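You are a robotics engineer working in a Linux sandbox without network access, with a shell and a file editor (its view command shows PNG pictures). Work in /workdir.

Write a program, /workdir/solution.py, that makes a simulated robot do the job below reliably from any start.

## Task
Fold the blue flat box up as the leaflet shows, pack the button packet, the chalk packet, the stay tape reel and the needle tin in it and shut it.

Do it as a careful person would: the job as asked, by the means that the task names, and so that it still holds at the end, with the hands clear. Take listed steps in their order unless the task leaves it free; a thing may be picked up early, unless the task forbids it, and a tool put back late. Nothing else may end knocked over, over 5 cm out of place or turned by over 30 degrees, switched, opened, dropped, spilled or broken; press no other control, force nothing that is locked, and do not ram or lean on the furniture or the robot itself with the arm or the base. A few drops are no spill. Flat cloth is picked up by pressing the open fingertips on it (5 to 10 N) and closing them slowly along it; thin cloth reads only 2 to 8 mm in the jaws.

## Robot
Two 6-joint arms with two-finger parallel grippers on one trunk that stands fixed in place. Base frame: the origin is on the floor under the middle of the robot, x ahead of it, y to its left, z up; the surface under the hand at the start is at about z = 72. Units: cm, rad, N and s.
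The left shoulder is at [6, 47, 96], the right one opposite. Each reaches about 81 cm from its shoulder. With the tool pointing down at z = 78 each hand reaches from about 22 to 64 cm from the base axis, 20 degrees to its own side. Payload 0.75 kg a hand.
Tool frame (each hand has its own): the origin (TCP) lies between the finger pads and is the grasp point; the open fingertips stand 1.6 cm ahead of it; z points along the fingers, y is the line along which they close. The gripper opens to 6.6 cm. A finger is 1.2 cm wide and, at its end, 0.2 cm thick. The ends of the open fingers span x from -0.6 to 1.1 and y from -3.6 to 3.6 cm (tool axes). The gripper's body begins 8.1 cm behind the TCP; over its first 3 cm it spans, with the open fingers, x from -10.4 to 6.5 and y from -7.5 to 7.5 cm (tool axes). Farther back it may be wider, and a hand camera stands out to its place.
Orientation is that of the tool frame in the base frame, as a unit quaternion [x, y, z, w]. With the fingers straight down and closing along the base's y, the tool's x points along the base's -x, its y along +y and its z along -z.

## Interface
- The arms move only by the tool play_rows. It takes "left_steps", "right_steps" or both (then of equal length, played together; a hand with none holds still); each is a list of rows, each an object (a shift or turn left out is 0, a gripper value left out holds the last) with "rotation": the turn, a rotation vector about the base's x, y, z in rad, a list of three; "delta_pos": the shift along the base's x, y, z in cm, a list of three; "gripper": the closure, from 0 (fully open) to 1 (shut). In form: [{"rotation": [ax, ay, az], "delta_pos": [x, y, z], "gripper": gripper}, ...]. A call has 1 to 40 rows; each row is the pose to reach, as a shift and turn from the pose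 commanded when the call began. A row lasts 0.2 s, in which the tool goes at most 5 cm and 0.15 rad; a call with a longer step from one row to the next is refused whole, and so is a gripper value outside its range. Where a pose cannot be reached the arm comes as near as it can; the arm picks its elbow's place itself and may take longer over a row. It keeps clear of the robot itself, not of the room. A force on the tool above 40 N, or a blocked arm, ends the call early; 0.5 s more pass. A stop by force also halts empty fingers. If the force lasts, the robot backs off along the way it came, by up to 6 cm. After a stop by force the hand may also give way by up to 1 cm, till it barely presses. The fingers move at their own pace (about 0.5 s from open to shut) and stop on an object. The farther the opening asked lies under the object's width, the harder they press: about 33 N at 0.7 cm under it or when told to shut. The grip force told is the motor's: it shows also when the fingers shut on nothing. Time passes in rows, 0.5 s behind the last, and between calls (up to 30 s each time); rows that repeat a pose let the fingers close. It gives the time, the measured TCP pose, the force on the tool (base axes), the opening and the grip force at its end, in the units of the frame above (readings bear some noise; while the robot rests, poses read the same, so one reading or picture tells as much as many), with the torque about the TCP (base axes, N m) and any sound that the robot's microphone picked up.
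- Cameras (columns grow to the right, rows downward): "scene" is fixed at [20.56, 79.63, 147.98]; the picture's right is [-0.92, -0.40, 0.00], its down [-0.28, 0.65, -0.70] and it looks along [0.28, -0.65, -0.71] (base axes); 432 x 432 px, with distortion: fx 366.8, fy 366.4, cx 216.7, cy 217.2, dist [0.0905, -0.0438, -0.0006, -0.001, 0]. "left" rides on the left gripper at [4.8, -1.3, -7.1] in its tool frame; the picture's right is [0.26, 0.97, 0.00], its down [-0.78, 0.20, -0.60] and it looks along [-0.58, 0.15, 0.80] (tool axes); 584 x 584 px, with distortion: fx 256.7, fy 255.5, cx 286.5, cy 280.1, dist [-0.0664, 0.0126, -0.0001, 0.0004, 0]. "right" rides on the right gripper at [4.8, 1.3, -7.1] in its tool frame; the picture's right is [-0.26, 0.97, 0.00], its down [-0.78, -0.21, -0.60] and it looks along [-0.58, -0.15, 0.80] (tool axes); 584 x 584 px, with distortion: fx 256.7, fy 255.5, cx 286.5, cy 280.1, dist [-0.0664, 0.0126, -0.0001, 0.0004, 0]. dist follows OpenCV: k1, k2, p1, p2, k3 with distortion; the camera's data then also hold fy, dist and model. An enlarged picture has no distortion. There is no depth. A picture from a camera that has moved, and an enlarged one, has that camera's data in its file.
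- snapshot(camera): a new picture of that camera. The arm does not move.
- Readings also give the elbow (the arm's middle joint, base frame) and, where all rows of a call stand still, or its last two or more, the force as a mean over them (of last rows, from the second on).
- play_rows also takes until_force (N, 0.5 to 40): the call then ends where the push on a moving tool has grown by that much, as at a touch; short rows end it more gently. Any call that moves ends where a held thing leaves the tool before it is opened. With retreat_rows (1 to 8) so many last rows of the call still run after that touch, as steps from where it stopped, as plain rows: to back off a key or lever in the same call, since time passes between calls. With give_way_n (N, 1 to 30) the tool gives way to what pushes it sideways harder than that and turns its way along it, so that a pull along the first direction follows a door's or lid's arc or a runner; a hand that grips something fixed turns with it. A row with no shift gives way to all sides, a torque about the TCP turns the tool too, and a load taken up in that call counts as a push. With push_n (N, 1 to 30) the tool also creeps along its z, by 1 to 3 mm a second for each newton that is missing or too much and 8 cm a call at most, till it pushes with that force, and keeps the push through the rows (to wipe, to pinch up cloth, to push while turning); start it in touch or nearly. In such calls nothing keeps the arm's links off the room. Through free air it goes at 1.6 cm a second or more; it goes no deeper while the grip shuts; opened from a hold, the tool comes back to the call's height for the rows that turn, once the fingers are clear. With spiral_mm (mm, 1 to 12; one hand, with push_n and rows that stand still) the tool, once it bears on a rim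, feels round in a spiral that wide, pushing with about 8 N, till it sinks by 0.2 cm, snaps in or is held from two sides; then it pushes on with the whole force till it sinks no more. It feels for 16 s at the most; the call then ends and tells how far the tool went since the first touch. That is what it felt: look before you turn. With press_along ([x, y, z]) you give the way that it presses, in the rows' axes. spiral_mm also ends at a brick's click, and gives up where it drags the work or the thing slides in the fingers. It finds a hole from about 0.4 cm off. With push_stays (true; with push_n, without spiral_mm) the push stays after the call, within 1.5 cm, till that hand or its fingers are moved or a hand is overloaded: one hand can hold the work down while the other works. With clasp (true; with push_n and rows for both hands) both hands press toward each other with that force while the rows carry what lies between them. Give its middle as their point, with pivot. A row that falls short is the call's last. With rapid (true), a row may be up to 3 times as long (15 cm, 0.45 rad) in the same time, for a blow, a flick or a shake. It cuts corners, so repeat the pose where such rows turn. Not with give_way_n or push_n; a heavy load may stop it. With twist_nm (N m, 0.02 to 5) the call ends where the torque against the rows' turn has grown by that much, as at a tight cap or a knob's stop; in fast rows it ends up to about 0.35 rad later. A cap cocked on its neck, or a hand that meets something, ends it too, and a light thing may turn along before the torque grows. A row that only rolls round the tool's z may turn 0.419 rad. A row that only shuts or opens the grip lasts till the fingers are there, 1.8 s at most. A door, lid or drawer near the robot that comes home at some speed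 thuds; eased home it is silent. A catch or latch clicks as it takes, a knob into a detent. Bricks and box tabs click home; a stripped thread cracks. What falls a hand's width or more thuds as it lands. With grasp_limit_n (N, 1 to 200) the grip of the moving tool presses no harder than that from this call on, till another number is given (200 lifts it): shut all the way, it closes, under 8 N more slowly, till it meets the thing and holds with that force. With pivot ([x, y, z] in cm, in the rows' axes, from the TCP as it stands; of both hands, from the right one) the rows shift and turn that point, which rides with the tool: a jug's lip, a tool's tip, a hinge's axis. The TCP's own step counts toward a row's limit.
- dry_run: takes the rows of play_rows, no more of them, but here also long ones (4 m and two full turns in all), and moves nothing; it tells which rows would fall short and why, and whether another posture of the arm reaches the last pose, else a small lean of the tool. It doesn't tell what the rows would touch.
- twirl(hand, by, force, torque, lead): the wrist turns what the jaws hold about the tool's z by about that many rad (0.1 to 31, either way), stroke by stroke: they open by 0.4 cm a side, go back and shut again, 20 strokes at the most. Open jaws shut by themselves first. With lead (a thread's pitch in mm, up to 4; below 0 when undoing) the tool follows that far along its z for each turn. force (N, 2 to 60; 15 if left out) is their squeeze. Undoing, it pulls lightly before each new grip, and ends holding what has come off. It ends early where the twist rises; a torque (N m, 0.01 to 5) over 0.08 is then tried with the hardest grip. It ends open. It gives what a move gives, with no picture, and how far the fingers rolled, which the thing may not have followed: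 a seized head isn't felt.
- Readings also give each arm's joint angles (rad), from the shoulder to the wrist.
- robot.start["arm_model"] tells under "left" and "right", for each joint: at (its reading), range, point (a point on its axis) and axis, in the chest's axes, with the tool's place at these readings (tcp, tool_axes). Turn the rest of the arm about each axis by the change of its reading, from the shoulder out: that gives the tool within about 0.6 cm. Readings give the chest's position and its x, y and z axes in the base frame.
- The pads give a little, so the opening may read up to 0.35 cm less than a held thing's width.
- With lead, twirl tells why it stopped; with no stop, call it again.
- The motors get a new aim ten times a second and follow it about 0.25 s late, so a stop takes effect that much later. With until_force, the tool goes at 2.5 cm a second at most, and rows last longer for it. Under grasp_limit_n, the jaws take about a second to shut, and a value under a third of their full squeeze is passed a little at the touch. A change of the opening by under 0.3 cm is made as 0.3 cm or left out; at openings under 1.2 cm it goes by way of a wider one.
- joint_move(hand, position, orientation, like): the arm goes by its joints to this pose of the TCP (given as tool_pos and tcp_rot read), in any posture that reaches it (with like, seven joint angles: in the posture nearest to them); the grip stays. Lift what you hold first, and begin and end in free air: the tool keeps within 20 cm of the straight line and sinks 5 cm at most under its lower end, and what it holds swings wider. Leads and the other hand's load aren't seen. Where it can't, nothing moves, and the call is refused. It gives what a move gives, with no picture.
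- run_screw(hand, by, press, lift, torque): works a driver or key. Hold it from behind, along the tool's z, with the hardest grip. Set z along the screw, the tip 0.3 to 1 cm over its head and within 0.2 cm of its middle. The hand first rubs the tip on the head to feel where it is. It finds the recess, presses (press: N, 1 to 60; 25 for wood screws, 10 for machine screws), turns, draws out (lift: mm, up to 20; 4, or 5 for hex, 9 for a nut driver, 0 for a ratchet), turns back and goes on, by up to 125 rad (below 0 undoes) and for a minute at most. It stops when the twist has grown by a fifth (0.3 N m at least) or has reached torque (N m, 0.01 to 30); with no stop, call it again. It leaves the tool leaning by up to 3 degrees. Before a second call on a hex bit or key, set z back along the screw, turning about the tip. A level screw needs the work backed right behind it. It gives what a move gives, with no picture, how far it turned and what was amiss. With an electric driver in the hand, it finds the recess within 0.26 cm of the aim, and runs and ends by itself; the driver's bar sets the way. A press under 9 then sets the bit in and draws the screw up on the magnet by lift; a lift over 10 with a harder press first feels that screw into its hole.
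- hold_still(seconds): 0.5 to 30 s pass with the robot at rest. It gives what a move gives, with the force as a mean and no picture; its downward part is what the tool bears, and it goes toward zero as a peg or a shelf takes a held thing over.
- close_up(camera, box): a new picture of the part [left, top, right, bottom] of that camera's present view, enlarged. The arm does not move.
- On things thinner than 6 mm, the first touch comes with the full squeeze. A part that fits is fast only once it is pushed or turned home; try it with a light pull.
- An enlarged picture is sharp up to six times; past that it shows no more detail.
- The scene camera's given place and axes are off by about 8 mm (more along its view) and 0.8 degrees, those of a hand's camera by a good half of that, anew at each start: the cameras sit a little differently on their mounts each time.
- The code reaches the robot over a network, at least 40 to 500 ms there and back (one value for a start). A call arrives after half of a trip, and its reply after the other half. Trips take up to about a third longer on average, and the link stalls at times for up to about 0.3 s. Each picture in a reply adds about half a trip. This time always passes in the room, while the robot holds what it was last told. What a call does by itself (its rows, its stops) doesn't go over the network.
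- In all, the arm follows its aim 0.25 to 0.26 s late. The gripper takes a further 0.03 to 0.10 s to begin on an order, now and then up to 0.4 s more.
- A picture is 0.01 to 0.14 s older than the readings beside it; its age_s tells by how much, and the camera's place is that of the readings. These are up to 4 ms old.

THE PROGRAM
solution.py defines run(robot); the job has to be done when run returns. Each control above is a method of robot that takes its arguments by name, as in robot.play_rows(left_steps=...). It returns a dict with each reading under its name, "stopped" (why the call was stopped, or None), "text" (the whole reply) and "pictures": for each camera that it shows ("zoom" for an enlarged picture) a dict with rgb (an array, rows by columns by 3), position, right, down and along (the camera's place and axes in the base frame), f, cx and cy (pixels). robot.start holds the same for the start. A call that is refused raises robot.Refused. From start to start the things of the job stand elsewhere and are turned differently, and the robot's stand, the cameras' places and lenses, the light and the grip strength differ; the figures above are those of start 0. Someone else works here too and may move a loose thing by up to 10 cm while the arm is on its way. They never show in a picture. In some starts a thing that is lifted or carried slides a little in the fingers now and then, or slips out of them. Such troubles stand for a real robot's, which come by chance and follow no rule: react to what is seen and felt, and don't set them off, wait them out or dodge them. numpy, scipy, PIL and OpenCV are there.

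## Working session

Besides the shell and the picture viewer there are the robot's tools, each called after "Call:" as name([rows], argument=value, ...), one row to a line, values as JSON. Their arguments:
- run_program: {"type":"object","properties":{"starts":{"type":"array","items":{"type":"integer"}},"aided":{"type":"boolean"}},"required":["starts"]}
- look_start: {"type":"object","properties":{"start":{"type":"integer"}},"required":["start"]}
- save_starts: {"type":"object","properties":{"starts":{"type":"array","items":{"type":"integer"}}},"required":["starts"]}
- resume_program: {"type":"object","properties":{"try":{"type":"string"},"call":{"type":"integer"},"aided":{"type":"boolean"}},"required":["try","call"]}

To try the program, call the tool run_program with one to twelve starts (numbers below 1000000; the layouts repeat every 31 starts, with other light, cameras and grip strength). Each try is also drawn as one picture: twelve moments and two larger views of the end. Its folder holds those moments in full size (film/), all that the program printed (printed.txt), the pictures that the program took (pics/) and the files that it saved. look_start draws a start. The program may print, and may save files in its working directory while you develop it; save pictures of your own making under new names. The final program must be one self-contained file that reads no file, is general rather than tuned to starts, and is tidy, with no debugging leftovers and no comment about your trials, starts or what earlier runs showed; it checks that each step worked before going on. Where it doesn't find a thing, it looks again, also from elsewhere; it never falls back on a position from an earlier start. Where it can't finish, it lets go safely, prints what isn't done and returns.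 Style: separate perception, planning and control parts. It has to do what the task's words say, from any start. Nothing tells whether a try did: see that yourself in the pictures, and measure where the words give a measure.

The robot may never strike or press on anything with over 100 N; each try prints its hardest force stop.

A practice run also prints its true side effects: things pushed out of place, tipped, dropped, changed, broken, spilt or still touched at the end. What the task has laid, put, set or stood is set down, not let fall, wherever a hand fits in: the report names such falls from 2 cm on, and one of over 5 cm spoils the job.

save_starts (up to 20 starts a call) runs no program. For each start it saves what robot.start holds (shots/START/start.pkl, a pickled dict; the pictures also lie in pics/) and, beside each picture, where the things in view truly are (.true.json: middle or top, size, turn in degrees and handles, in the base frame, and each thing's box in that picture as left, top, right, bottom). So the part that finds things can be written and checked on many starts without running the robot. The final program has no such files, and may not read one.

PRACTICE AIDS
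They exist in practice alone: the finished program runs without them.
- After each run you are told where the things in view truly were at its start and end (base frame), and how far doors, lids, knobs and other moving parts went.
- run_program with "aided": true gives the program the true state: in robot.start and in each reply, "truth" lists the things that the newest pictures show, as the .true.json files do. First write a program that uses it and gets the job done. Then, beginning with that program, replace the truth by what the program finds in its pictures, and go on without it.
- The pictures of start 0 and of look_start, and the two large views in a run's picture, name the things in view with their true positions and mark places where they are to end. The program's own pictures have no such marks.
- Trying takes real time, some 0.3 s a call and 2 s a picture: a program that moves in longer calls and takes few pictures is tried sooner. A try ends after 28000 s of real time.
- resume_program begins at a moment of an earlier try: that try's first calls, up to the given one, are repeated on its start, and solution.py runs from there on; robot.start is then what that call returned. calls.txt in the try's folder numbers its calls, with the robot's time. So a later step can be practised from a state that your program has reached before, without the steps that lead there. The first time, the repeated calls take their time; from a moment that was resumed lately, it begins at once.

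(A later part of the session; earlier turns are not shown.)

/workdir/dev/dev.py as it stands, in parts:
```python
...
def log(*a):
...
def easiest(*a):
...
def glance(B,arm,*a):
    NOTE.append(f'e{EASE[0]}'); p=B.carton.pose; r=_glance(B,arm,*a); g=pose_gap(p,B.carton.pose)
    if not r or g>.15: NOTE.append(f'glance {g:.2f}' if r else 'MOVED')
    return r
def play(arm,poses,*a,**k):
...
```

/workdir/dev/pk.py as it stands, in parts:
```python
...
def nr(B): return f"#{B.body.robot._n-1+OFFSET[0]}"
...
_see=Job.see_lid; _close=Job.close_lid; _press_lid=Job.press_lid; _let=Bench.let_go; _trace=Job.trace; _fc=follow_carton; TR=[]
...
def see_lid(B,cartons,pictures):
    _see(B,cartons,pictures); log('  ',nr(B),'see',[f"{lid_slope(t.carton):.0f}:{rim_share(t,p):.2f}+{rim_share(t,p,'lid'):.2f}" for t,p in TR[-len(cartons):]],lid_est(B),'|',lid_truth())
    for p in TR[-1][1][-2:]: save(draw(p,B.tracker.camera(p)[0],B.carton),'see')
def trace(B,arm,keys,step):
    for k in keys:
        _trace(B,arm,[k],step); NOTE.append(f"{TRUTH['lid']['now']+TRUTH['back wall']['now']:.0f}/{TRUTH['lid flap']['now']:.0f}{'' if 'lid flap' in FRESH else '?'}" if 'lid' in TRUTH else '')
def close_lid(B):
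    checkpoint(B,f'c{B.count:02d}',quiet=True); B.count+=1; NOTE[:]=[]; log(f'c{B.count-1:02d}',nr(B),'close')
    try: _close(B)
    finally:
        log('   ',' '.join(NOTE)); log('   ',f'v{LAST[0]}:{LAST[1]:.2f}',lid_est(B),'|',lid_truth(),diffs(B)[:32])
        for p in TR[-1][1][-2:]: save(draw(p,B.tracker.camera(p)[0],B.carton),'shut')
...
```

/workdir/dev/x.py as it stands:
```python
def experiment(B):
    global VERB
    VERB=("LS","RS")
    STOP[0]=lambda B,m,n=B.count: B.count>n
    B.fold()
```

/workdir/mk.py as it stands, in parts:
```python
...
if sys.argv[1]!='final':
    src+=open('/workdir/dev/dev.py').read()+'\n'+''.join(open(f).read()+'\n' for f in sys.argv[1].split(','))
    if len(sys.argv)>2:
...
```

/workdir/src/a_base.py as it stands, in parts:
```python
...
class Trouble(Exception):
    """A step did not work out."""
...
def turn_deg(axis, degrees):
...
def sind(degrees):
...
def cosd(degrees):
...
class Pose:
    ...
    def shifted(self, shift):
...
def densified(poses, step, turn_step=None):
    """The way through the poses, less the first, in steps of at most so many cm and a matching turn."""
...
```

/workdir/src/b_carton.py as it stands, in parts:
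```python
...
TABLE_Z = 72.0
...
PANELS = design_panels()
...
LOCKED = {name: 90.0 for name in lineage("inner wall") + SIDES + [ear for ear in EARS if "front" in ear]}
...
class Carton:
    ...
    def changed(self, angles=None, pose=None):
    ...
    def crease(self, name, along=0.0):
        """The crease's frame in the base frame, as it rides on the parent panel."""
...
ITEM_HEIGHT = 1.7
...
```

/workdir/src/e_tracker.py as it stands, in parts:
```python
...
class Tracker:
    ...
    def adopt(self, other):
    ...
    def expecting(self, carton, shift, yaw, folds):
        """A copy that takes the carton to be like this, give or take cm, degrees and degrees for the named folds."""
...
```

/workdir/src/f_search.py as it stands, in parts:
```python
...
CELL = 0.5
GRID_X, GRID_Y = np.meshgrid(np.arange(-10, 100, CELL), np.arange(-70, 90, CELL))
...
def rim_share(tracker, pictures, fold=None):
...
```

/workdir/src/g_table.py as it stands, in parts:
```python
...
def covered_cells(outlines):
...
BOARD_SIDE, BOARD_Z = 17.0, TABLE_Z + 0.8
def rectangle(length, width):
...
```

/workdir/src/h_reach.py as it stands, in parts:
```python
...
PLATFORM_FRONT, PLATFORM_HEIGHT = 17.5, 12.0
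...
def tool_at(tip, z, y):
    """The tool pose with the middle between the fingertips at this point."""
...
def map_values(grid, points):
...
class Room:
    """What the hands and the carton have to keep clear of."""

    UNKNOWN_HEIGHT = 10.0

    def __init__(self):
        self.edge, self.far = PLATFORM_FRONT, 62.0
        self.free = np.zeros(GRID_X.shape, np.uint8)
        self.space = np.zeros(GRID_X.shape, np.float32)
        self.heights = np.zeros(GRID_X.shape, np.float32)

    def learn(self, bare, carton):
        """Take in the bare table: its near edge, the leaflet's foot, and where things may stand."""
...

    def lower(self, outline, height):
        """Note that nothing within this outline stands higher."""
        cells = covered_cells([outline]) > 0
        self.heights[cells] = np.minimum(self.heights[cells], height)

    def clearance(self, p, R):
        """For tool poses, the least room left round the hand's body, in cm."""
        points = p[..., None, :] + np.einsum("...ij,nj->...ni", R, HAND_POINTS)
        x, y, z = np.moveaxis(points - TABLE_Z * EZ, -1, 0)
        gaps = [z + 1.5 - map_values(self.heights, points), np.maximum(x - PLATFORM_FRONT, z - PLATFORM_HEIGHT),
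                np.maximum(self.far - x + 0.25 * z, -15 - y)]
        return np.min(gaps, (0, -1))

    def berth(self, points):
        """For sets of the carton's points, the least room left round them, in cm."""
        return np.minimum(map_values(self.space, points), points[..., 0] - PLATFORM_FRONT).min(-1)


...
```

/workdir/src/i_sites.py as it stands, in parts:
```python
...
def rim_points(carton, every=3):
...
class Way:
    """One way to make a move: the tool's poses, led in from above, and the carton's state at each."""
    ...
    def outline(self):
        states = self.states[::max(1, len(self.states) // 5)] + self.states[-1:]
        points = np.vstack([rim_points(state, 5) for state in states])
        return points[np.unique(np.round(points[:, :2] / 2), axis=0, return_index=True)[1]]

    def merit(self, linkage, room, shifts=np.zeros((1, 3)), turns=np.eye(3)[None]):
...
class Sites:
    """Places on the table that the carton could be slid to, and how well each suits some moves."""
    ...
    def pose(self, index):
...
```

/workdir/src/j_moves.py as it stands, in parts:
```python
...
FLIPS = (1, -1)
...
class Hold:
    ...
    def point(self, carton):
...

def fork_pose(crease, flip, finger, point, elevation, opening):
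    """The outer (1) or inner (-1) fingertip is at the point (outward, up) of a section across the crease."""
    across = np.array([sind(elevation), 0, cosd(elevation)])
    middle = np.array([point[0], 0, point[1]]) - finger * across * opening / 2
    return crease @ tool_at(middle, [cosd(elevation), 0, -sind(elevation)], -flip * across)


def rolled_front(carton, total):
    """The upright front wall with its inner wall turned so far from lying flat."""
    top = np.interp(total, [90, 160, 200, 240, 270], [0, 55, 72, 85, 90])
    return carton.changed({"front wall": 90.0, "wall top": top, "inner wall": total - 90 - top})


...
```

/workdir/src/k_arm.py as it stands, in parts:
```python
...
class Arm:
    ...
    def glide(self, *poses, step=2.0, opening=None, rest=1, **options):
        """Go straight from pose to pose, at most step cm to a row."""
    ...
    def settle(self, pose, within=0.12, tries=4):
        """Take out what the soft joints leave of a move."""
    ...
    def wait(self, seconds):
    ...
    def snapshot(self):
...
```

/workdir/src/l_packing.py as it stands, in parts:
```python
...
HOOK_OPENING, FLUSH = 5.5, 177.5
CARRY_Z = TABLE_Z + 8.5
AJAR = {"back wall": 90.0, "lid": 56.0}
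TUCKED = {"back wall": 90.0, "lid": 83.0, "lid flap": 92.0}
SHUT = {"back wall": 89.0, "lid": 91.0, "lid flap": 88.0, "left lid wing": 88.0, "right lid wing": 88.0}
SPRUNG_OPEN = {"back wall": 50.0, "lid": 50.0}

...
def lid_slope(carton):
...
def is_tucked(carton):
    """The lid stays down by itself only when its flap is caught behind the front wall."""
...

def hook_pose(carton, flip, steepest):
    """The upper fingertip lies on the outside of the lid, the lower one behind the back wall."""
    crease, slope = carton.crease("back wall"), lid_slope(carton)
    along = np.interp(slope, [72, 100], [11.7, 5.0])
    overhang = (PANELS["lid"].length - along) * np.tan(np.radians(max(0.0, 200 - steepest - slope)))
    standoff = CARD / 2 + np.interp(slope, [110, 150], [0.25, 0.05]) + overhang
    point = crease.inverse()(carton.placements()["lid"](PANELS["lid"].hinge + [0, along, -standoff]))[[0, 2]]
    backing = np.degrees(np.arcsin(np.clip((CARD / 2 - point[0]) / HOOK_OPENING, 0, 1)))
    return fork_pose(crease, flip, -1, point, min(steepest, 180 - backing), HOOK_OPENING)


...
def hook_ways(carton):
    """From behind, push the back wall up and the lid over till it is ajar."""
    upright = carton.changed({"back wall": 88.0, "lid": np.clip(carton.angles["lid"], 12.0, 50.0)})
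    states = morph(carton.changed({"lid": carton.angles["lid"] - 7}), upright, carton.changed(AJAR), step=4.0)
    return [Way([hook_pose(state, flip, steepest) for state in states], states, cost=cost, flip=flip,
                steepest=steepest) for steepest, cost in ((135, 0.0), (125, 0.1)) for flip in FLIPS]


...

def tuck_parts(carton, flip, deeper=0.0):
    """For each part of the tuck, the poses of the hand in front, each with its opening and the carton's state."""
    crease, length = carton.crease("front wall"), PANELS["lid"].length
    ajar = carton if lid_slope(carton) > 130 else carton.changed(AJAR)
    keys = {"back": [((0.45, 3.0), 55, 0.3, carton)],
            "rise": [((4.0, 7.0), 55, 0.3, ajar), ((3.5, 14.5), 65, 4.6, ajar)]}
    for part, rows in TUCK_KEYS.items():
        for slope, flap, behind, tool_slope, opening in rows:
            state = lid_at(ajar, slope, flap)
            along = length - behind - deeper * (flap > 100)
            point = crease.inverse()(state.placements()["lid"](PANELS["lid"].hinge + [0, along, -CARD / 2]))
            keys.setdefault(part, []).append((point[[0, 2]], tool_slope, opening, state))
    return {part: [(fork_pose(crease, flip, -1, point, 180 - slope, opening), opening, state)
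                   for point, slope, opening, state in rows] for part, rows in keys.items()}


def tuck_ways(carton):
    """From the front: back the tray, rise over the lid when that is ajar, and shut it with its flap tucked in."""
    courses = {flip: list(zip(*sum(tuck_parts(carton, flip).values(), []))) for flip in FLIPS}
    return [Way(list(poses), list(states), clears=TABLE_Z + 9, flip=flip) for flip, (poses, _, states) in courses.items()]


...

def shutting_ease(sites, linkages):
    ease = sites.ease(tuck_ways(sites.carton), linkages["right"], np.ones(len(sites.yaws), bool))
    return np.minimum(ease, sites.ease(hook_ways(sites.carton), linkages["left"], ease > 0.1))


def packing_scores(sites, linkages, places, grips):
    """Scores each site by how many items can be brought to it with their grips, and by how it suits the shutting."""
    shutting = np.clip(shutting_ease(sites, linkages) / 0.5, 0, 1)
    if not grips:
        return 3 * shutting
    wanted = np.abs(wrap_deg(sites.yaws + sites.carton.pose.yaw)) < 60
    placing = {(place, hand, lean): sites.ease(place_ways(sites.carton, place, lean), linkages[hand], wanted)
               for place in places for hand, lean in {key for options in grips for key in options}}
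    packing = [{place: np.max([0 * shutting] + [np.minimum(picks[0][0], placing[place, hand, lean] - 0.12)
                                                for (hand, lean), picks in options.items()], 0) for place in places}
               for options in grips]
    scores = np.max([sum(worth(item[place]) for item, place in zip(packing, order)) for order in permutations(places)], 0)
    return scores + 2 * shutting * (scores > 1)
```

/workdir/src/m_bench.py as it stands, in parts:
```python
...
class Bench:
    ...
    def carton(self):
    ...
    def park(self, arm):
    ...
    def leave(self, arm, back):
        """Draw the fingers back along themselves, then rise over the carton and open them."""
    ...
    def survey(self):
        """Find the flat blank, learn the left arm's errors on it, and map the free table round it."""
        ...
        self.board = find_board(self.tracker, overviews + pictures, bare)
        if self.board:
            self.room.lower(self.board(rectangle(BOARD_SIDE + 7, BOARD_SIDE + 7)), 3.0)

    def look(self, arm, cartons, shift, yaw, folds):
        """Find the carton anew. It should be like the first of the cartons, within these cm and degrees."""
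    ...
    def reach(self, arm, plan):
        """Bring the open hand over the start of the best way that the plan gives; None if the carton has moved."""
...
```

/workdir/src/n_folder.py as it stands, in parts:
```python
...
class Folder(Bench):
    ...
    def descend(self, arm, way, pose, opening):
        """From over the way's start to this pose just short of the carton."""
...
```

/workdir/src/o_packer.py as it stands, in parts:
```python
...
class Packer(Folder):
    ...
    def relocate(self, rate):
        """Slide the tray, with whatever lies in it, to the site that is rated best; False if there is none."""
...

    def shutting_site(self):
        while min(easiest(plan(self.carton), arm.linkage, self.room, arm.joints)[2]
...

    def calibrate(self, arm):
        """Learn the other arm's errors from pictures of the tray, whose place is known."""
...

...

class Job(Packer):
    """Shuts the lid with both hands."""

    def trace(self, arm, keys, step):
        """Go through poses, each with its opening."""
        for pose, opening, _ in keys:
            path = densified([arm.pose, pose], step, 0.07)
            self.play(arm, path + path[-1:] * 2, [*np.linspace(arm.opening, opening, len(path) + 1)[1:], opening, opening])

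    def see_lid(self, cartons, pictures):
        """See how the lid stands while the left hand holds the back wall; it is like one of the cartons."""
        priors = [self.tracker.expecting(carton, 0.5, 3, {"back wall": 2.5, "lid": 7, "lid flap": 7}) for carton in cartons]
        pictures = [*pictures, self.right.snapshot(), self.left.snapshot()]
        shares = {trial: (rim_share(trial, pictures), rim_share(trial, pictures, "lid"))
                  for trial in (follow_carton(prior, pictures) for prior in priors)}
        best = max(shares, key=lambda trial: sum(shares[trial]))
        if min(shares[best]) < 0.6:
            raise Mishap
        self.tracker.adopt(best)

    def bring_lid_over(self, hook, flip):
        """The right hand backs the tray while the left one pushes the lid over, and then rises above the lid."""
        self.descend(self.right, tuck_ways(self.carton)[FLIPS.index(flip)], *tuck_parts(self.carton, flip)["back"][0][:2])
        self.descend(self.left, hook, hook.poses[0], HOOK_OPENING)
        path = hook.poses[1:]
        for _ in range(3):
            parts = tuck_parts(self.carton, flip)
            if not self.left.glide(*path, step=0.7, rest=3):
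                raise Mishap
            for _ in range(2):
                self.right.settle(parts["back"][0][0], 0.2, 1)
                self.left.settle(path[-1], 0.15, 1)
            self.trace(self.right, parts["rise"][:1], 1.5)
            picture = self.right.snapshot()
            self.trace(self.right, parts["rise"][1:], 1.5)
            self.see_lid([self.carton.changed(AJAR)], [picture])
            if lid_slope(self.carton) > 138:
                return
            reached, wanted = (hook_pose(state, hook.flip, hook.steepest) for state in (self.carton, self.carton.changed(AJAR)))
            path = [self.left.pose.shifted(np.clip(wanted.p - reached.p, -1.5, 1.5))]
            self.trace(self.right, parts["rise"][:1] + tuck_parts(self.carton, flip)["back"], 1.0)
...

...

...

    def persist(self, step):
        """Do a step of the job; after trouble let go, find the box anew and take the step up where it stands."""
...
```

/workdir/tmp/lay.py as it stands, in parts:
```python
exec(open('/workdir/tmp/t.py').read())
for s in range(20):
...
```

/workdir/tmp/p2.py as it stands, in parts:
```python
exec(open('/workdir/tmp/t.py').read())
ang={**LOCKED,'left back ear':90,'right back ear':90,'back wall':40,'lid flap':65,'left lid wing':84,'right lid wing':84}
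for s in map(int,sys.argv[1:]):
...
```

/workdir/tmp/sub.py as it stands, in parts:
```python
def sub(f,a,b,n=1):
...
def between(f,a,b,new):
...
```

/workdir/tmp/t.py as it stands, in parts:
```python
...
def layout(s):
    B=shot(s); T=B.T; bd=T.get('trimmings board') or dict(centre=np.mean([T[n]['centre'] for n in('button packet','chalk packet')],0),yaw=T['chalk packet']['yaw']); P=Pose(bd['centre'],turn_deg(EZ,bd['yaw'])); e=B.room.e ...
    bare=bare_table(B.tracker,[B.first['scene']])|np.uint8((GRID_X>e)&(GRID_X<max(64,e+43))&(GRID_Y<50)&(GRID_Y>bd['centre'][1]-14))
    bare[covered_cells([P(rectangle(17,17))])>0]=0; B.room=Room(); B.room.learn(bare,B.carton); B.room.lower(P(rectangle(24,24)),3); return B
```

```bash
cd /workdir; mkdir -p bak/c10; cp src/*.py bak/c10/; cat > tmp/e.py <<'E'
exec(open('/workdir/tmp/sub.py').read())
f='src/h_reach.py'
sub(f,'''    UNKNOWN_HEIGHT = 10.0
''','''    UNKNOWN_HEIGHT, LOW_HEIGHT = 10.0, 3.0
''')
sub(f,'''        self.space = np.zeros(GRID_X.shape, np.float32)
        self.heights = np.zeros(GRID_X.shape, np.float32)
''','''        self.space, self.space_aloft, self.heights = np.zeros((3, *GRID_X.shape), np.float32)
''')
between(f,'    def lower(self','    def clearance','''    def lower(self, outline):
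        """Note that only low things stand within this outline."""
        cells = covered_cells([outline])
        self.heights[cells > 0] = np.minimum(self.heights[cells > 0], self.LOW_HEIGHT)
        self.space_aloft = cv2.distanceTransform(self.free | cells, cv2.DIST_L2, 5) * CELL

''')
sub(f,'''        return np.minimum(map_values(self.space, points), points[..., 0] - PLATFORM_FRONT).min(-1)''','''        aloft = map_values(self.space_aloft, points) * (points[..., 2] > TABLE_Z + self.LOW_HEIGHT + 1.0)
        return np.minimum(np.maximum(map_values(self.space, points), aloft), points[..., 0] - PLATFORM_FRONT).min(-1)''')
sub('src/m_bench.py','BOARD_SIDE + 7)), 3.0)','BOARD_SIDE + 7)))')
sub('tmp/t.py','B.room.lower(P(rectangle(24,24)),3)','B.room.lower(P(rectangle(24,24)))')
sub('src/i_sites.py','''        points = np.vstack([rim_points(state, 5) for state in states])
''','''        points = np.vstack([rim_points(state, 5) for state in states])
        points = points[np.argsort(points[:, 2])]
''')
between('src/l_packing.py','def shutting_ease','def packing_scores','''def shutting_hands(yaw):
    """The hand that works in front of a box that is turned so, and the hand that works behind it."""
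    return ("right", "left") if cosd(yaw) > 0 else ("left", "right")


def shutting_ease(sites, linkages):
    eases = []
    for yaw in (0, 180):
        front, back = (linkages[hand] for hand in shutting_hands(yaw))
        ease = sites.ease(tuck_ways(sites.carton), front, cosd(sites.yaws + sites.carton.pose.yaw - yaw) > 0.4)
        eases.append(np.minimum(ease, sites.ease(hook_ways(sites.carton), back, ease > 0.1)))
    return np.max(eases, 0)


''')
E
cat tmp/sub.py; python3 tmp/e.py; cat > tmp/q.py <<'E'
exec(open('/workdir/tmp/t.py').read())
ang={**LOCKED,'left back ear':90,'right back ear':90,'back wall':37,'lid flap':65,'left lid wing':84,'right lid wing':84}
for s in map(int,sys.argv[1:]):
    B=layout(s); B.tracker.carton=B.carton.changed(ang); L=B.tracker.linkages; T=B.T; bd=T.get('trimmings board')
    S=Sites(B.carton,B.room,np.arange(-180,180,8)); e=shutting_ease(S,L); P=np.array([[*S.pose(i).p[:2],S.pose(i).yaw] for i in range(len(e))])
    print(s,'edge %.0f far %.0f'%(B.room.edge,B.room.far),'board',bd and (bd['centre'][:2],bd['yaw']),end=' ')
    for m in (abs(P[:,2])<90,abs(P[:,2])>=90):
        o=np.argsort(-e*m)[:2]; print('| n',(e*m>.1).sum(),' ; '.join('%.0f %.0f %.0f e%.2f'%(*P[i],e[i]) for i in o if e[i]*m[i]>0),end=' ')
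    print()
E
python3 tmp/q.py 3 6 8 9 10 12 14
```

```text
def sub(f,a,b,n=1):
    f='/workdir/src/'+f if '/' not in f else f
    s=open(f).read(); assert s.count(a)>=1,(f,a); open(f,'w').write(s.replace(a,b) if n==0 else s.replace(a,b,n))
def between(f,a,b,new):
    f='/workdir/src/'+f if '/' not in f else f
    s=open(f).read(); i=s.index(a); j=s.index(b,i) if b else len(s); open(f,'w').write(s[:i]+new+s[j:])
3 edge 21 far 64 board ([40.0, -8.7], -127.0) | n 10 30 12 3 e0.39 ; 30 12 -5 e0.27 | n 125 30 18 179 e0.68 ; 32 16 -173 e0.64 
6 edge 26 far 75 board ([44.6, -0.4], -64.0) | n 0  | n 3 32 22 -179 e0.26 ; 35 22 173 e0.26 
8 edge 18 far 64 board ([39.8, 0.6], 98.0) | n 0  | n 7 30 22 -178 e0.34 ; 30 24 174 e0.24 
9 edge 24 far 75 board ([45.4, -5.5], 4.0) | n 7 30 12 0 e0.44 ; 32 12 0 e0.31 | n 56 35 20 168 e0.47 ; 37 20 160 e0.43 
10 edge 20 far 64 board ([36.9, 2.3], 104.0) | n 0  | n 0 30 24 -175 e0.10 
12 edge 18 far 68 board ([30.3, 3.6], -101.0) | n 1 49 0 -11 e0.18 | n 0  
14 edge 17 far 64 board ([35.2, -4.3], -177.0) | n 2 28 14 1 e0.28 ; 30 14 1 e0.17 | n 56 30 18 -175 e0.61 ; 30 20 177 e0.55 
```

```bash
cd /workdir; cat > tmp/e.py <<'E'
exec(open('/workdir/tmp/sub.py').read())
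between('j_moves.py','def fork_pose','def rolled_front','''def fork_pose(crease, flip, finger, point, elevation, opening, lean=0.0):
    """The outer (1) or inner (-1) fingertip is at the point (outward, up) of a section across the crease.

    The hand may lean along the crease; then it is a corner of the fingertip that is at the point.
    """
    across = np.array([sind(elevation), 0, cosd(elevation)])
    ahead = np.array([cosd(elevation), 0, -sind(elevation)])
    middle = np.array([point[0], 0, point[1]]) - finger * across * opening / 2 - 0.5 * sind(abs(lean)) * ahead
    return crease @ tool_at(middle, turn_deg(across, lean) @ ahead, -flip * across)


''')
f='l_packing.py'
sub(f,'def hook_pose(carton, flip, steepest):','def hook_pose(carton, flip, lean, steepest):')
sub(f,'min(steepest, 180 - backing), HOOK_OPENING)','min(steepest, 180 - backing), HOOK_OPENING, lean)')
sub(f,'''    return [Way([hook_pose(state, flip, steepest) for state in states], states, cost=cost, flip=flip,
                steepest=steepest) for steepest, cost in ((135, 0.0), (125, 0.1)) for flip in FLIPS]''','''    return [Way([hook_pose(state, *stance, steepest) for state in states], states, cost=cost + extra,
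                stance=(*stance, steepest)) for stance, cost in STANCES.items() for steepest, extra in ((135, 0.0), (125, 0.1))]''')
sub(f,'def tuck_parts(carton, flip, deeper=0.0):','def tuck_parts(carton, stance, deeper=0.0):')
sub(f,'''    crease, length = carton.crease("front wall"), PANELS["lid"].length
    ajar =''','''    (flip, lean), crease, length = stance, carton.crease("front wall"), PANELS["lid"].length
    ajar =''')
sub(f,'180 - slope, opening), opening, state)','180 - slope, opening, lean), opening, state)')
between(f,'    courses = {flip:','def shutting_hands','''    courses = {stance: list(zip(*sum(tuck_parts(carton, stance).values(), []))) for stance in STANCES}
    return [Way(list(poses), list(states), cost=STANCES[stance], clears=TABLE_Z + 9, stance=stance)
            for stance, (poses, _, states) in courses.items()]


def home_ways(carton):
    """Press down a lid whose flap is tucked in."""
    return [Way([key[0] for key in tuck_parts(carton, stance)["home"]], [carton] * 2, 2.0, cost, stance=stance)
            for stance, cost in STANCES.items()]


''')
sub(f,'''SPRUNG_OPEN = {''','''STANCES = {(flip, lean): abs(lean) / 200 for lean in (0, 24, -24) for flip in FLIPS}
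SPRUNG_OPEN = {''')
E
python3 tmp/e.py; time python3 tmp/q.py 3 6 8 9 10 12 14
```

```text
3 edge 21 far 64 board ([40.0, -8.7], -127.0) | n 21 37 12 19 e0.40 ; 30 12 3 e0.39 | n 216 30 18 179 e0.68 ; 31 16 -165 e0.66 
6 edge 26 far 75 board ([44.6, -0.4], -64.0) | n 0  | n 12 32 22 -179 e0.34 ; 33 22 -171 e0.29 
8 edge 18 far 64 board ([39.8, 0.6], 98.0) | n 0  | n 16 29 22 -170 e0.39 ; 30 22 -178 e0.38 
9 edge 24 far 75 board ([45.4, -5.5], 4.0) | n 15 30 12 0 e0.44 ; 32 12 0 e0.31 | n 76 35 20 168 e0.47 ; 37 20 160 e0.43 
10 edge 20 far 64 board ([36.9, 2.3], 104.0) | n 0  | n 1 33 24 -167 e0.11 ; 30 24 -175 e0.10 
12 edge 18 far 68 board ([30.3, 3.6], -101.0) | n 10 52 2 5 e0.38 ; 49 0 -11 e0.35 | n 13 54 8 157 e0.43 ; 54 6 157 e0.42 
14 edge 17 far 64 board ([35.2, -4.3], -177.0) | n 3 28 14 1 e0.28 ; 31 16 9 e0.27 | n 88 30 18 -175 e0.61 ; 30 20 177 e0.55 
real	0m53.126s
user	0m50.511s
sys	0m2.714s
```

```bash
cd /workdir; cat > tmp/e.py <<'E'
exec(open('/workdir/tmp/sub.py').read())
f='h_reach.py'
sub(f,'''    UNKNOWN_HEIGHT, LOW_HEIGHT = 10.0, 3.0
''','''    UNKNOWN_HEIGHT = 10.0
''')
sub(f,'''self.edge, self.far = PLATFORM_FRONT, 62.0''','''self.edge, self.far, self.low = PLATFORM_FRONT, 62.0, 0.0''')
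between(f,'    def lower(self','    def clearance','''    def lower(self, outline, height):
        """Note that nothing within this outline stands higher, so that the hands and the lid may pass over it."""
        cells = covered_cells([outline])
        self.heights[cells > 0] = np.minimum(self.heights[cells > 0], height)
        self.space_aloft, self.low = cv2.distanceTransform(self.free | cells, cv2.DIST_L2, 5) * CELL, height

''')
sub(f,'TABLE_Z + self.LOW_HEIGHT + 1.0','TABLE_Z + self.low + 1.0')
sub('m_bench.py','''        if self.board:
            self.room.lower(self.board(rectangle(BOARD_SIDE + 7, BOARD_SIDE + 7)))
''','''        self.note_board(ITEM_HEIGHT + 0.5)

    def note_board(self, load):
        """Map the board with a load of this height on it."""
        if self.board:
            self.room.lower(self.board(rectangle(BOARD_SIDE + 7, BOARD_SIDE + 7)), BOARD_Z - TABLE_Z + load)
''')
sub('tmp/t.py','B.room.lower(P(rectangle(24,24)))','B.board=P; B.note_board(2.2)')
sub('tmp/q.py','B=layout(s);','B=layout(s); B.note_board(0);')
E
python3 tmp/e.py; time python3 tmp/q.py 6 8 10 12
```

```text
6 edge 26 far 75 board ([44.6, -0.4], -64.0) | n 0  | n 38 32 20 -179 e0.45 ; 35 18 -163 e0.45 
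8 edge 18 far 64 board ([39.8, 0.6], 98.0) | n 0  | n 56 30 20 -178 e0.51 ; 31 18 -162 e0.50 
10 edge 20 far 64 board ([36.9, 2.3], 104.0) | n 0  | n 11 31 20 -159 e0.40 ; 32 22 -175 e0.37 
12 edge 18 far 68 board ([30.3, 3.6], -101.0) | n 12 52 2 5 e0.38 ; 49 0 -11 e0.35 | n 16 54 8 157 e0.43 ; 54 6 157 e0.42 
real	0m29.479s
user	0m28.113s
sys	0m1.564s
```

```bash
cd /workdir; cat > tmp/e.py <<'E'
exec(open('/workdir/tmp/sub.py').read())
f='o_packer.py'
between(f,'    def shutting_site(self):','    def calibrate','')
between(f,'class Job(Packer):','    def persist','''class Job(Packer):
    """Shuts the lid with both hands, one in front of the box and one behind it."""

    front = behind = None

    def shutting_site(self):
        """Have the box where both hands reach it, and give each its part."""
        while True:
            self.front, self.behind = (self.arms[hand] for hand in shutting_hands(self.carton.pose.yaw))
            if min(easiest(plan(self.carton), arm.linkage, self.room, arm.joints)[2]
                   for plan, arm in ((tuck_ways, self.front), (hook_ways, self.behind))) > 0.12:
                return
            if not self.relocate(lambda sites: packing_scores(sites, self.tracker.linkages, [], [])):
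                raise Trouble("no place was found for the box that both hands reach")

    def trace(self, keys, step):
        """Take the front hand through poses, each with its opening."""
        arm = self.front
        for pose, opening, _ in keys:
            path = densified([arm.pose, pose], step, 0.07)
            self.play(arm, path + path[-1:] * 2, [*np.linspace(arm.opening, opening, len(path) + 1)[1:], opening, opening])

    def see_lid(self, cartons, pictures):
        """See how the lid stands while a hand holds the back wall; it is like one of the cartons."""
        priors = [self.tracker.expecting(carton, 0.5, 3, {"back wall": 2.5, "lid": 7, "lid flap": 7}) for carton in cartons]
        pictures = [*pictures, self.front.snapshot(), self.behind.snapshot()]
        shares = {trial: (rim_share(trial, pictures), rim_share(trial, pictures, "lid"))
                  for trial in (follow_carton(prior, pictures) for prior in priors)}
        best = max(shares, key=lambda trial: sum(shares[trial]))
        if min(shares[best]) < 0.6:
            raise Mishap
        self.tracker.adopt(best)

    def bring_lid_over(self, hook, stance):
        """The front hand backs the tray while the other one pushes the lid over, and then rises above the lid."""
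        tuck = tuck_ways(self.carton)[list(STANCES).index(stance)]
        self.descend(self.front, tuck, *tuck_parts(self.carton, stance)["back"][0][:2])
        self.descend(self.behind, hook, hook.poses[0], HOOK_OPENING)
        path = hook.poses[1:]
        for _ in range(3):
            parts = tuck_parts(self.carton, stance)
            if not self.behind.glide(*path, step=0.7, rest=3):
                raise Mishap
            for _ in range(2):
                self.front.settle(parts["back"][0][0], 0.2, 1)
                self.behind.settle(path[-1], 0.15, 1)
            self.trace(parts["rise"][:1], 1.5)
            picture = self.front.snapshot()
            self.trace(parts["rise"][1:], 1.5)
            self.see_lid([self.carton.changed(AJAR)], [picture])
            if lid_slope(self.carton) > 138:
                return
            reached, wanted = (hook_pose(state, *hook.stance) for state in (self.carton, self.carton.changed(AJAR)))
            path = [self.behind.pose.shifted(np.clip(wanted.p - reached.p, -1.5, 1.5))]
            self.trace(parts["rise"][:1] + tuck_parts(self.carton, stance)["back"], 1.0)
        raise Mishap

    def tuck_flap(self, stance):
        """Tuck the flap in and let go of the lid to see whether it stays; if not, bend the flap farther."""
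        for deeper in (0.0, 0.35, 0.7):
            ajar, parts = self.carton, tuck_parts(self.carton, stance, deeper)
            self.trace(parts["meet"], 0.8)
            self.trace(parts["tuck"] + parts["free"], 0.4)
            self.trace(parts["meet"][:1] + parts["rise"][1:], 1.5)
            self.see_lid([ajar.changed(TUCKED), ajar], [])
            if is_tucked(self.carton):
                return
        raise Mishap

    def press_home(self, stance):
        """Hold the lid down flush for a while, so that its creases settle."""
        over, home = tuck_parts(self.carton, stance)["home"]
        self.trace([over], 1.5)
        self.trace([home], 0.4)
        self.front.wait(30)

    def close_lid(self):
        self.park(self.behind)
        if not (tuck := self.reach(self.front, tuck_ways)) or not (hook := self.reach(self.behind, hook_ways)):
            return
        before = self.carton.angles
        with suppress(Mishap):
            self.bring_lid_over(hook, tuck.stance)
            self.tuck_flap(tuck.stance)
            self.press_home(tuck.stance)
        self.leave(self.front, 3.0)
        self.park(self.front)
        self.leave(self.behind, 4.0)
        self.park(self.right)
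        spreads = {"back wall": 1.5, "lid": 5} if is_tucked(self.carton) else {"back wall": 7, "lid": 10, "lid flap": 8}
        self.look(self.left, [self.carton.changed({**before, **angles}) for angles in (SPRUNG_OPEN, SHUT, {})], 1.0, 5,
                  spreads)

    def press_lid(self):
        self.park(self.behind)
        if way := self.reach(self.front, home_ways):
            with suppress(Mishap):
                self.press_home(way.stance)
            self.leave(self.front, 3.0)
            self.park(self.right)
            self.look(self.left, [self.carton], 1.0, 5, {"lid": 5})

    def shut(self):
        self.note_board(0.0 if all(item.place for item in self.items) else ITEM_HEIGHT)
        while not is_tucked(self.carton):
            self.tries["shut"] += 1
            if self.tries["shut"] > 5:
                raise Trouble("the lid would not stay down")
            self.shutting_site()
            if not self.tries["calibrate"]:
                self.calibrate(self.right)
            self.close_lid()
        for _ in range(3):
            if lid_slope(self.carton) < FLUSH:
                self.press_lid()
        self.park(self.left)

''')
sub('l_packing.py','shutting_ease(sites, linkages) / 0.5','shutting_ease(sites, linkages) / 0.4')
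sub('dev/pk.py','''def trace(B,arm,keys,step):
    for k in keys:
        _trace(B,arm,[k],step)''','''def trace(B,keys,step):
    for k in keys:
        _trace(B,[k],step)''')
sub('dev/pk.py',"""    _see(B,cartons,pictures); log('  ',nr(B),'see',""","""    try: _see(B,cartons,pictures)
    finally: seen(B,cartons)
def seen(B,cartons):
    log('  ',nr(B),'see',""")
sub('dev/pk.py',"nr(B),'close')","nr(B),'close',B.front.hand)")
sub('dev/dev.py',"NOTE.append(f'e{EASE[0]}')","NOTE.append(f'e{EASE[0]}'.replace(' ',''))")
E
python3 tmp/e.py; cat tmp/p2.py; printf 'def experiment(B):\n    whole(B)\n' > dev/x.py
```

```text
exec(open('/workdir/tmp/t.py').read())
ang={**LOCKED,'left back ear':90,'right back ear':90,'back wall':40,'lid flap':65,'left lid wing':84,'right lid wing':84}
for s in map(int,sys.argv[1:]):
    B=layout(s); t0=time.time(); B.tracker.carton=B.carton.changed(ang); L=B.tracker.linkages; o=[]
    for it in B.items: it.pose=Pose([*B.T[it.name]['centre'][:2],72.8],turn_deg(EZ,B.T[it.name]['yaw'])) if it.name in B.T else None
    def perform(move): B.tracker.carton=B.carton.changed(pose=move.goal); o.append('>(%.0f,%.0f,%.0f)'%(*move.goal.p[:2],move.goal.yaw))
    def transfer(item,arm,way):
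        item.pose=way.foot; o.append('TOP'*int(way.foot.p[2]>73)); item.place=B.carton.pose.inverse()@way.foot; o.append(f"{item.name[:2]}:{arm.hand[0]}{np.degrees(np.arccos(-way.poses[0].R[2,2])):.0f} e{way.merit(arm.linkage,B.room)[1][0]:.2f} z{way.poses[1].p[2]-72:.0f}")
    B.perform=perform; B.transfer=transfer; B.park=lambda a:0; B.search=lambda *a:0; B.overviews=lambda t:iter([]); B.spot=lambda *a:1
    B.calibrate=lambda a:(B.tries.update(['calibrate']),o.append('cal'))
    try: B.pack(); o.append('|'); B.shutting_site()
    except Trouble as t: o.append(str(t))
    print(s,' '.join(o),f'{time.time()-t0:.0f}s',flush=True)
```

```bash
cd /workdir; cat > tmp/e.py <<'E'
exec(open('/workdir/tmp/sub.py').read())
between('o_packer.py','''            if min(easiest(plan(self.carton), arm.linkage''','    def trace','''            ease = min(easiest(plan(self.carton), arm.linkage, self.room, arm.joints)[2]
                       for plan, arm in ((tuck_ways, self.front), (hook_ways, self.behind)))
            if ease > max(0.05, 0.22 - 0.03 * self.tries["relocate"]) or not self.relocate(
                    lambda sites: packing_scores(sites, self.tracker.linkages, [], [])):
                break
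        if ease < 0:
            raise Trouble("no place was found for the box that both hands reach")

''')
sub('tmp/p2.py',"o.append('|');","o.append('|'); B.note_board(0);")
sub('tmp/p2.py',"B.shutting_site()","B.shutting_site(); o.append(' '.join(str((w.stance,round(e,2))) for p,a in ((tuck_ways,B.front),(hook_ways,B.behind)) for ws in [p(B.carton)] for i,_,e in [easiest(ws,a.linkage,B.room,a.joints)] for w in [ws[i]]))")
E
python3 tmp/e.py; export OMP_NUM_THREADS=1; (python3 tmp/p2.py 6 10 0 2 4 14 16 18 > tmp/a.txt 2>&1 &  python3 tmp/p2.py 8 12 3 5 7 9 13 15 19 > tmp/b.txt 2>&1; wait); cat tmp/a.txt tmp/b.txt
```

```text
6 >(50,34,25)  ch:l28 e0.12 z8  st:l28 e0.31 z8  ne:l15 e0.59 z8  bu:l15 e0.73 z8 | >(34,20,177) ((-1, 0), 0.97) ((1, 24, 135), 0.55) 48s
10  bu:l28 e0.64 z13  ne:l15 e0.65 z8  ch:l0 e0.90 z8  st:l0 e0.67 z8 | >(31,20,-163) ((-1, 0), 0.56) ((1, 24, 125), 0.62) 19s
0 >(39,-4,-14) cal  bu:r28 e0.65 z8  ch:r15 e0.64 z8  st:r15 e0.79 z8  ne:r0 e0.69 z8 | ((1, 0), 0.64) ((-1, 0, 135), 0.81) 44s
2 >(32,8,-4) cal  ne:r28 e0.42 z8  st:l28 e0.52 z8  ch:r28 e0.58 z8  bu:r15 e0.59 z8 | ((1, 0), 0.61) ((-1, 0, 135), 0.96) 47s
4 >(32,10,-3)  bu:l15 e0.28 z8 cal  ch:r28 e0.43 z8  ne:l28 e0.70 z8  st:r28 e0.68 z8 | ((1, 0), 0.58) ((-1, 0, 135), 0.96) 36s
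14 >(34,14,5)  ne:l28 e0.29 z8  ch:l28 e0.56 z8  bu:l15 e0.60 z8  st:l0 e0.60 z8 | ((1, 24), 0.45) ((-1, 0, 135), 0.96) 28s
16 >(37,-2,-12) cal  ne:r28 e0.62 z8  bu:r15 e0.59 z8  st:r15 e0.80 z8  ch:r0 e0.69 z8 | ((1, 0), 0.62) ((-1, 0, 135), 0.97) 42s
18 >(36,4,-4) cal  bu:r28 e0.17 z8  st:r28 e0.49 z8  ne:r28 e0.63 z8  ch:r15 e0.59 z8 | ((1, 0), 0.77) ((-1, 0, 135), 0.96) 26s
8  bu:l28 e0.33 z8  ne:l28 e0.67 z8  st:l15 e0.71 z8  ch:l0 e0.62 z8 | >(35,20,-166) ((-1, 0), 0.79) ((1, 24, 135), 0.48) 21s
12  bu:l15 e0.65 z8  ch:l15 e0.68 z8  ne:l0 e0.89 z8  st:l0 e0.65 z8 | >(52,3,153) ((-1, -24), 0.49) ((1, 0, 135), 0.8) 17s
3 >(30,12,-1)  bu:l15 e0.35 z8 cal  ne:r15 e0.29 z8  ch:r28 e0.34 z8  st:l28 e0.45 z8 | ((1, 0), 0.43) ((-1, 0, 135), 0.96) 34s
5 >(37,-2,-17) cal  ch:r28 e0.66 z8  bu:r15 e0.61 z8  st:r15 e0.86 z8  ne:r0 e0.67 z8 | ((1, -24), 0.97) ((-1, 0, 135), 0.93) 45s
7 >(32,4,-2) cal  ch:r28 e0.42 z8  st:r15 e0.48 z8  bu:r15 e0.60 z8  ne:r15 e0.61 z8 | ((1, 0), 0.72) ((-1, 0, 135), 0.96) 36s
9 >(32,12,-4) cal  st:r28 e0.30 z8  ne:l15 e0.45 z8  bu:r28 e0.54 z8 TOP ch:r28 e0.15 z8 | ((1, 0), 0.35) ((-1, 0, 135), 0.96) 60s
13 >(32,10,-3) cal  ne:r28 e0.25 z8  ch:r28 e0.43 z8  bu:r28 e0.67 z8  st:l28 e0.61 z8 | ((1, 0), 0.59) ((-1, 0, 135), 0.96) 36s
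15 >(34,3,-32) cal  ch:r28 e0.59 z8  st:r28 e0.62 z8  bu:r15 e0.73 z8  ne:r15 e0.81 z8 | ((1, -24), 0.8) ((-1, 0, 135), 0.74) 35s
19 >(32,4,-3) cal  ch:r28 e0.43 z8  bu:r28 e0.67 z8  ne:r15 e0.81 z8  st:r15 e0.63 z8 | ((1, 0), 0.69) ((-1, 0, 135), 0.96) 27s
```

```bash
cd /workdir; sed -i 's|abs(lean) / 200 for lean in (0, 24, -24)|abs(lean) / 140 for lean in (0, 24, -24)|' src/l_packing.py; ./mk.py dev/pk.py,dev/x.py; cat lg.sh
```

```text
#!/bin/bash
# compact log
cat /workdir/runs/$1/log.txt | grep -v "the held thing left the tool\|force on the tool changed by" | sed -E 's/ (FW|WT|IW|LS|RS|LFE|RFE)90\??( |$)/ /g; s/ (FW|WT|IW|LS|RS|LFE|RFE)90\??( |$)/ /g; s/ [LR]BE(8[3-9]|9[0-2])\??( |$)/ /g;s/ [LR]BE(8[3-9]|9[0-2])\??( |$)/ /g' | cut -c1-${2:-150}
```

Call:
run_program(starts=[72,68], aided=true)

```text
start 72: the program ran to its end; ended at 2349 s after 1110 calls; force stops 0; side effects: none; picture: runs/079_start72/film.png
truly, at the start (base frame, cm): blue flat box middle [35.7, 34.3, 72.1], turned -107.0 degrees; button packet middle [42.1, -0.9, 73.6], turned 104.0 degrees; blue flat box inside top [35.9, 34.3, 72.3], turned -107.0 degrees; chalk packet middle [31.7, 5.5, 73.6], turned 104.0 degrees; stay tape reel middle [40.1, 7.5, 73.6], turned 104.0 degrees; needle tin middle [33.7, -2.9, 73.6], turned 104.0 degrees; trimmings board middle [36.9, 2.3, 72.4], turned 104.0 degrees; blue flat box front wall middle [26.3, 37.1, 72.1], turned to -0.0 degrees (shut 90.0, open 0.0); blue flat box wall top middle [23.8, 37.9, 72.1], turned to -0.0 degrees (shut 90.0, open 0.0); blue flat box right back ear middle [41.7, 20.5, 72.1], turned to 0.0 degrees (shut 90.0, open 0.0); blue flat box inner wall middle [21.2, 38.6, 72.1], turned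 to 0.0 degrees (shut 90.0, open 0.0); blue flat box left front ear middle [29.4, 48.2, 72.1], turned to -0.0 degrees (shut 90.0, open 0.0); blue flat box left side middle [39.0, 45.4, 72.1], turned to 0.0 degrees (shut 90.0, open 0.0); blue flat box right side middle [32.4, 23.3, 72.1], turned to 0.0 degrees (shut 90.0, open 0.0); blue flat box right front ear middle [22.9, 26.2, 72.1], turned to -0.0 degrees (shut 90.0, open 0.0); blue flat box right lid wing middle [51.2, 18.8, 72.1], turned to 0.0 degrees (shut 90.0, open 0.0)
truly, at the end (base frame, cm): blue flat box middle [27.5, 21.0, 72.1], turned -175.0 degrees; button packet middle [23.8, 16.8, 73.1], turned 95.0 degrees; blue flat box inside top [27.5, 20.8, 72.3], turned -175.0 degrees; chalk packet middle [23.2, 23.3, 73.1], turned -84.0 degrees; stay tape reel middle [31.6, 17.6, 73.1], turned -73.0 degrees; needle tin middle [31.3, 24.1, 73.1], turned -73.0 degrees; blue flat box wall top middle [26.9, 28.0, 76.9], turned to 88.3 degrees (shut 90.0, open 0.0); blue flat box front wall middle [26.9, 28.4, 74.5], turned to 89.4 degrees (shut 90.0, open 0.0); blue flat box inner wall middle [26.9, 27.7, 74.6], turned to 90.8 degrees (shut 90.0, open 0.0); blue flat box lid flap middle [27.0, 27.2, 74.8], turned to 86.4 degrees (shut 90.0, open 0.0); work basket middle [54.5, -33.0, 76.5], turned 0.0 degrees; beige shorts middle [56.6, -32.4, 75.7], its own corners (two of the hem, then the upper outer ends) [[57.6, -27.8, 72.5], [44.6, -28.7, 72.5], [44.8, -39.2, 73.0], [59.6, -41.7, 72.6]], the middle of its top edge [49.0, -34.4, 72.5], 18% lying open; blue flat box lid middle [27.6, 20.3, 76.8], turned to 93.2 degrees (shut 90.0, open 0.0); blue flat box left lid wing middle [36.3, 21.3, 75.0], turned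 to 87.6 degrees (shut 90.0, open 0.0); blue flat box left side middle [36.7, 21.8, 74.5], turned to 89.3 degrees (shut 90.0, open 0.0); blue flat box right side middle [18.4, 20.2, 74.5], turned to 89.3 degrees (shut 90.0, open 0.0)
truly, parts that move: blue flat box front wall turns from 90 (shut) to 0 (open) degrees: -0 at the start, -0.1 to 91.2 on the way, 89.4 at the end; blue flat box wall top turns from 90 (shut) to 0 (open) degrees: -0 at the start, -0 to 100.3 on the way, 88.3 at the end; blue flat box right back ear turns from 90 (shut) to 0 (open) degrees: 0 at the start, -9.5 to 150.1 on the way, 89.4 at the end; blue flat box inner wall turns from 90 (shut) to 0 (open) degrees: 0 at the start, 0 to 108.1 on the way, 90.8 at the end; blue flat box left front ear turns from 90 (shut) to 0 (open) degrees: -0 at the start, -8.7 to 145.3 on the way, 89.6 at the end; blue flat box left side turns from 90 (shut) to 0 (open) degrees: 0 at the start, 0 to 140.4 on the way, 89.3 at the end; blue flat box right side turns from 90 (shut) to 0 (open) degrees: 0 at the start, 0 to 140.6 on the way, 89.3 at the end; blue flat box right front ear turns from 90 (shut) to 0 (open) degrees: -0 at the start, -9.2 to 150.9 on the way, 89.6 at the end

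start 68: the program ran to its end; ended at 1872 s after 926 calls; force stops 1, the hardest at 47 N; side effects: none; picture: runs/079_start68/film.png
truly, at the start (base frame, cm): blue flat box middle [49.8, 35.4, 72.1], turned 25.0 degrees; button packet middle [38.9, 1.6, 73.6], turned -64.0 degrees; blue flat box inside top [49.8, 35.5, 72.3], turned 25.0 degrees; chalk packet middle [50.4, -2.4, 73.6], turned -64.0 degrees; stay tape reel middle [42.6, -6.1, 73.6], turned -64.0 degrees; needle tin middle [46.6, 5.4, 73.6], turned -64.0 degrees; trimmings board middle [44.6, -0.4, 72.4], turned -64.0 degrees; blue flat box left front ear middle [43.5, 21.5, 72.1], turned to -0.0 degrees (shut 90.0, open 0.0); blue flat box left side middle [39.4, 30.6, 72.1], turned to 0.0 degrees (shut 90.0, open 0.0); blue flat box left back ear middle [35.3, 39.4, 72.1], turned to 0.0 degrees (shut 90.0, open 0.0); blue flat box front wall middle [53.9, 26.5, 72.1], turned to -0.0 degrees (shut 90.0, open 0.0); blue flat box wall top middle [55.0, 24.1, 72.1], turned to -0.0 degrees (shut 90.0, open 0.0); blue flat box inner wall middle [56.1, 21.7, 72.1], turned to 0.0 degrees (shut 90.0, open 0.0); blue flat box back wall middle [45.8, 44.3, 72.1], turned to -0.0 degrees (shut 90.0, open 0.0); blue flat box left lid wing middle [32.3, 48.6, 72.1], turned to 0.0 degrees (shut 90.0, open 0.0); blue flat box right front ear middle [64.5, 31.1, 72.1], turned to -0.0 degrees (shut 90.0, open 0.0)
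truly, at the end (base frame, cm): blue flat box middle [33.5, 22.2, 72.1], turned 173.0 degrees; button packet middle [37.8, 23.4, 73.1], turned 82.0 degrees; blue flat box inside top [33.5, 22.0, 72.3], turned 173.0 degrees; chalk packet middle [36.8, 17.6, 73.1], turned -98.0 degrees; stay tape reel middle [29.2, 18.9, 73.1], turned 79.0 degrees; needle tin middle [30.1, 24.9, 73.1], turned 80.0 degrees; blue flat box wall top middle [34.4, 29.2, 76.8], turned to 92.7 degrees (shut 90.0, open 0.0); blue flat box front wall middle [34.4, 29.6, 74.5], turned to 89.4 degrees (shut 90.0, open 0.0); blue flat box inner wall middle [34.3, 28.8, 74.5], turned to 86.4 degrees (shut 90.0, open 0.0); blue flat box lid flap middle [34.3, 28.4, 74.5], turned to 85.2 degrees (shut 90.0, open 0.0); blue flat box right side middle [24.4, 23.2, 74.5], turned to 89.6 degrees (shut 90.0, open 0.0); blue flat box lid middle [33.4, 21.5, 76.6], turned to 94.5 degrees (shut 90.0, open 0.0); blue flat box right lid wing middle [24.8, 22.7, 74.8], turned to 87.7 degrees (shut 90.0, open 0.0); blue flat box left lid wing middle [42.2, 20.7, 74.8], turned to 87.7 degrees (shut 90.0, open 0.0); blue flat box left side middle [42.6, 21.1, 74.5], turned to 89.6 degrees (shut 90.0, open 0.0)
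truly, parts that move: blue flat box left front ear turns from 90 (shut) to 0 (open) degrees: -0 at the start, -7.7 to 150.8 on the way, 89.6 at the end; blue flat box left side turns from 90 (shut) to 0 (open) degrees: 0 at the start, 0 to 139.9 on the way, 89.6 at the end; blue flat box left back ear turns from 90 (shut) to 0 (open) degrees: 0 at the start, -8 to 149.6 on the way, 89.4 at the end; blue flat box front wall turns from 90 (shut) to 0 (open) degrees: -0 at the start, -0 to 92.2 on the way, 89.4 at the end; blue flat box wall top turns from 90 (shut) to 0 (open) degrees: -0 at the start, -0 to 97.7 on the way, 92.7 at the end; blue flat box inner wall turns from 90 (shut) to 0 (open) degrees: 0 at the start, 0 to 107.4 on the way, 86.4 at the end; blue flat box back wall turns from 90 (shut) to 0 (open) degrees: -0 at the start, -1.2 to 90.6 on the way, 87.4 at the end; blue flat box left lid wing turns from 90 (shut) to 0 (open) degrees: 0 at the start, 0 to 142 on the way, 87.7 at the end
```

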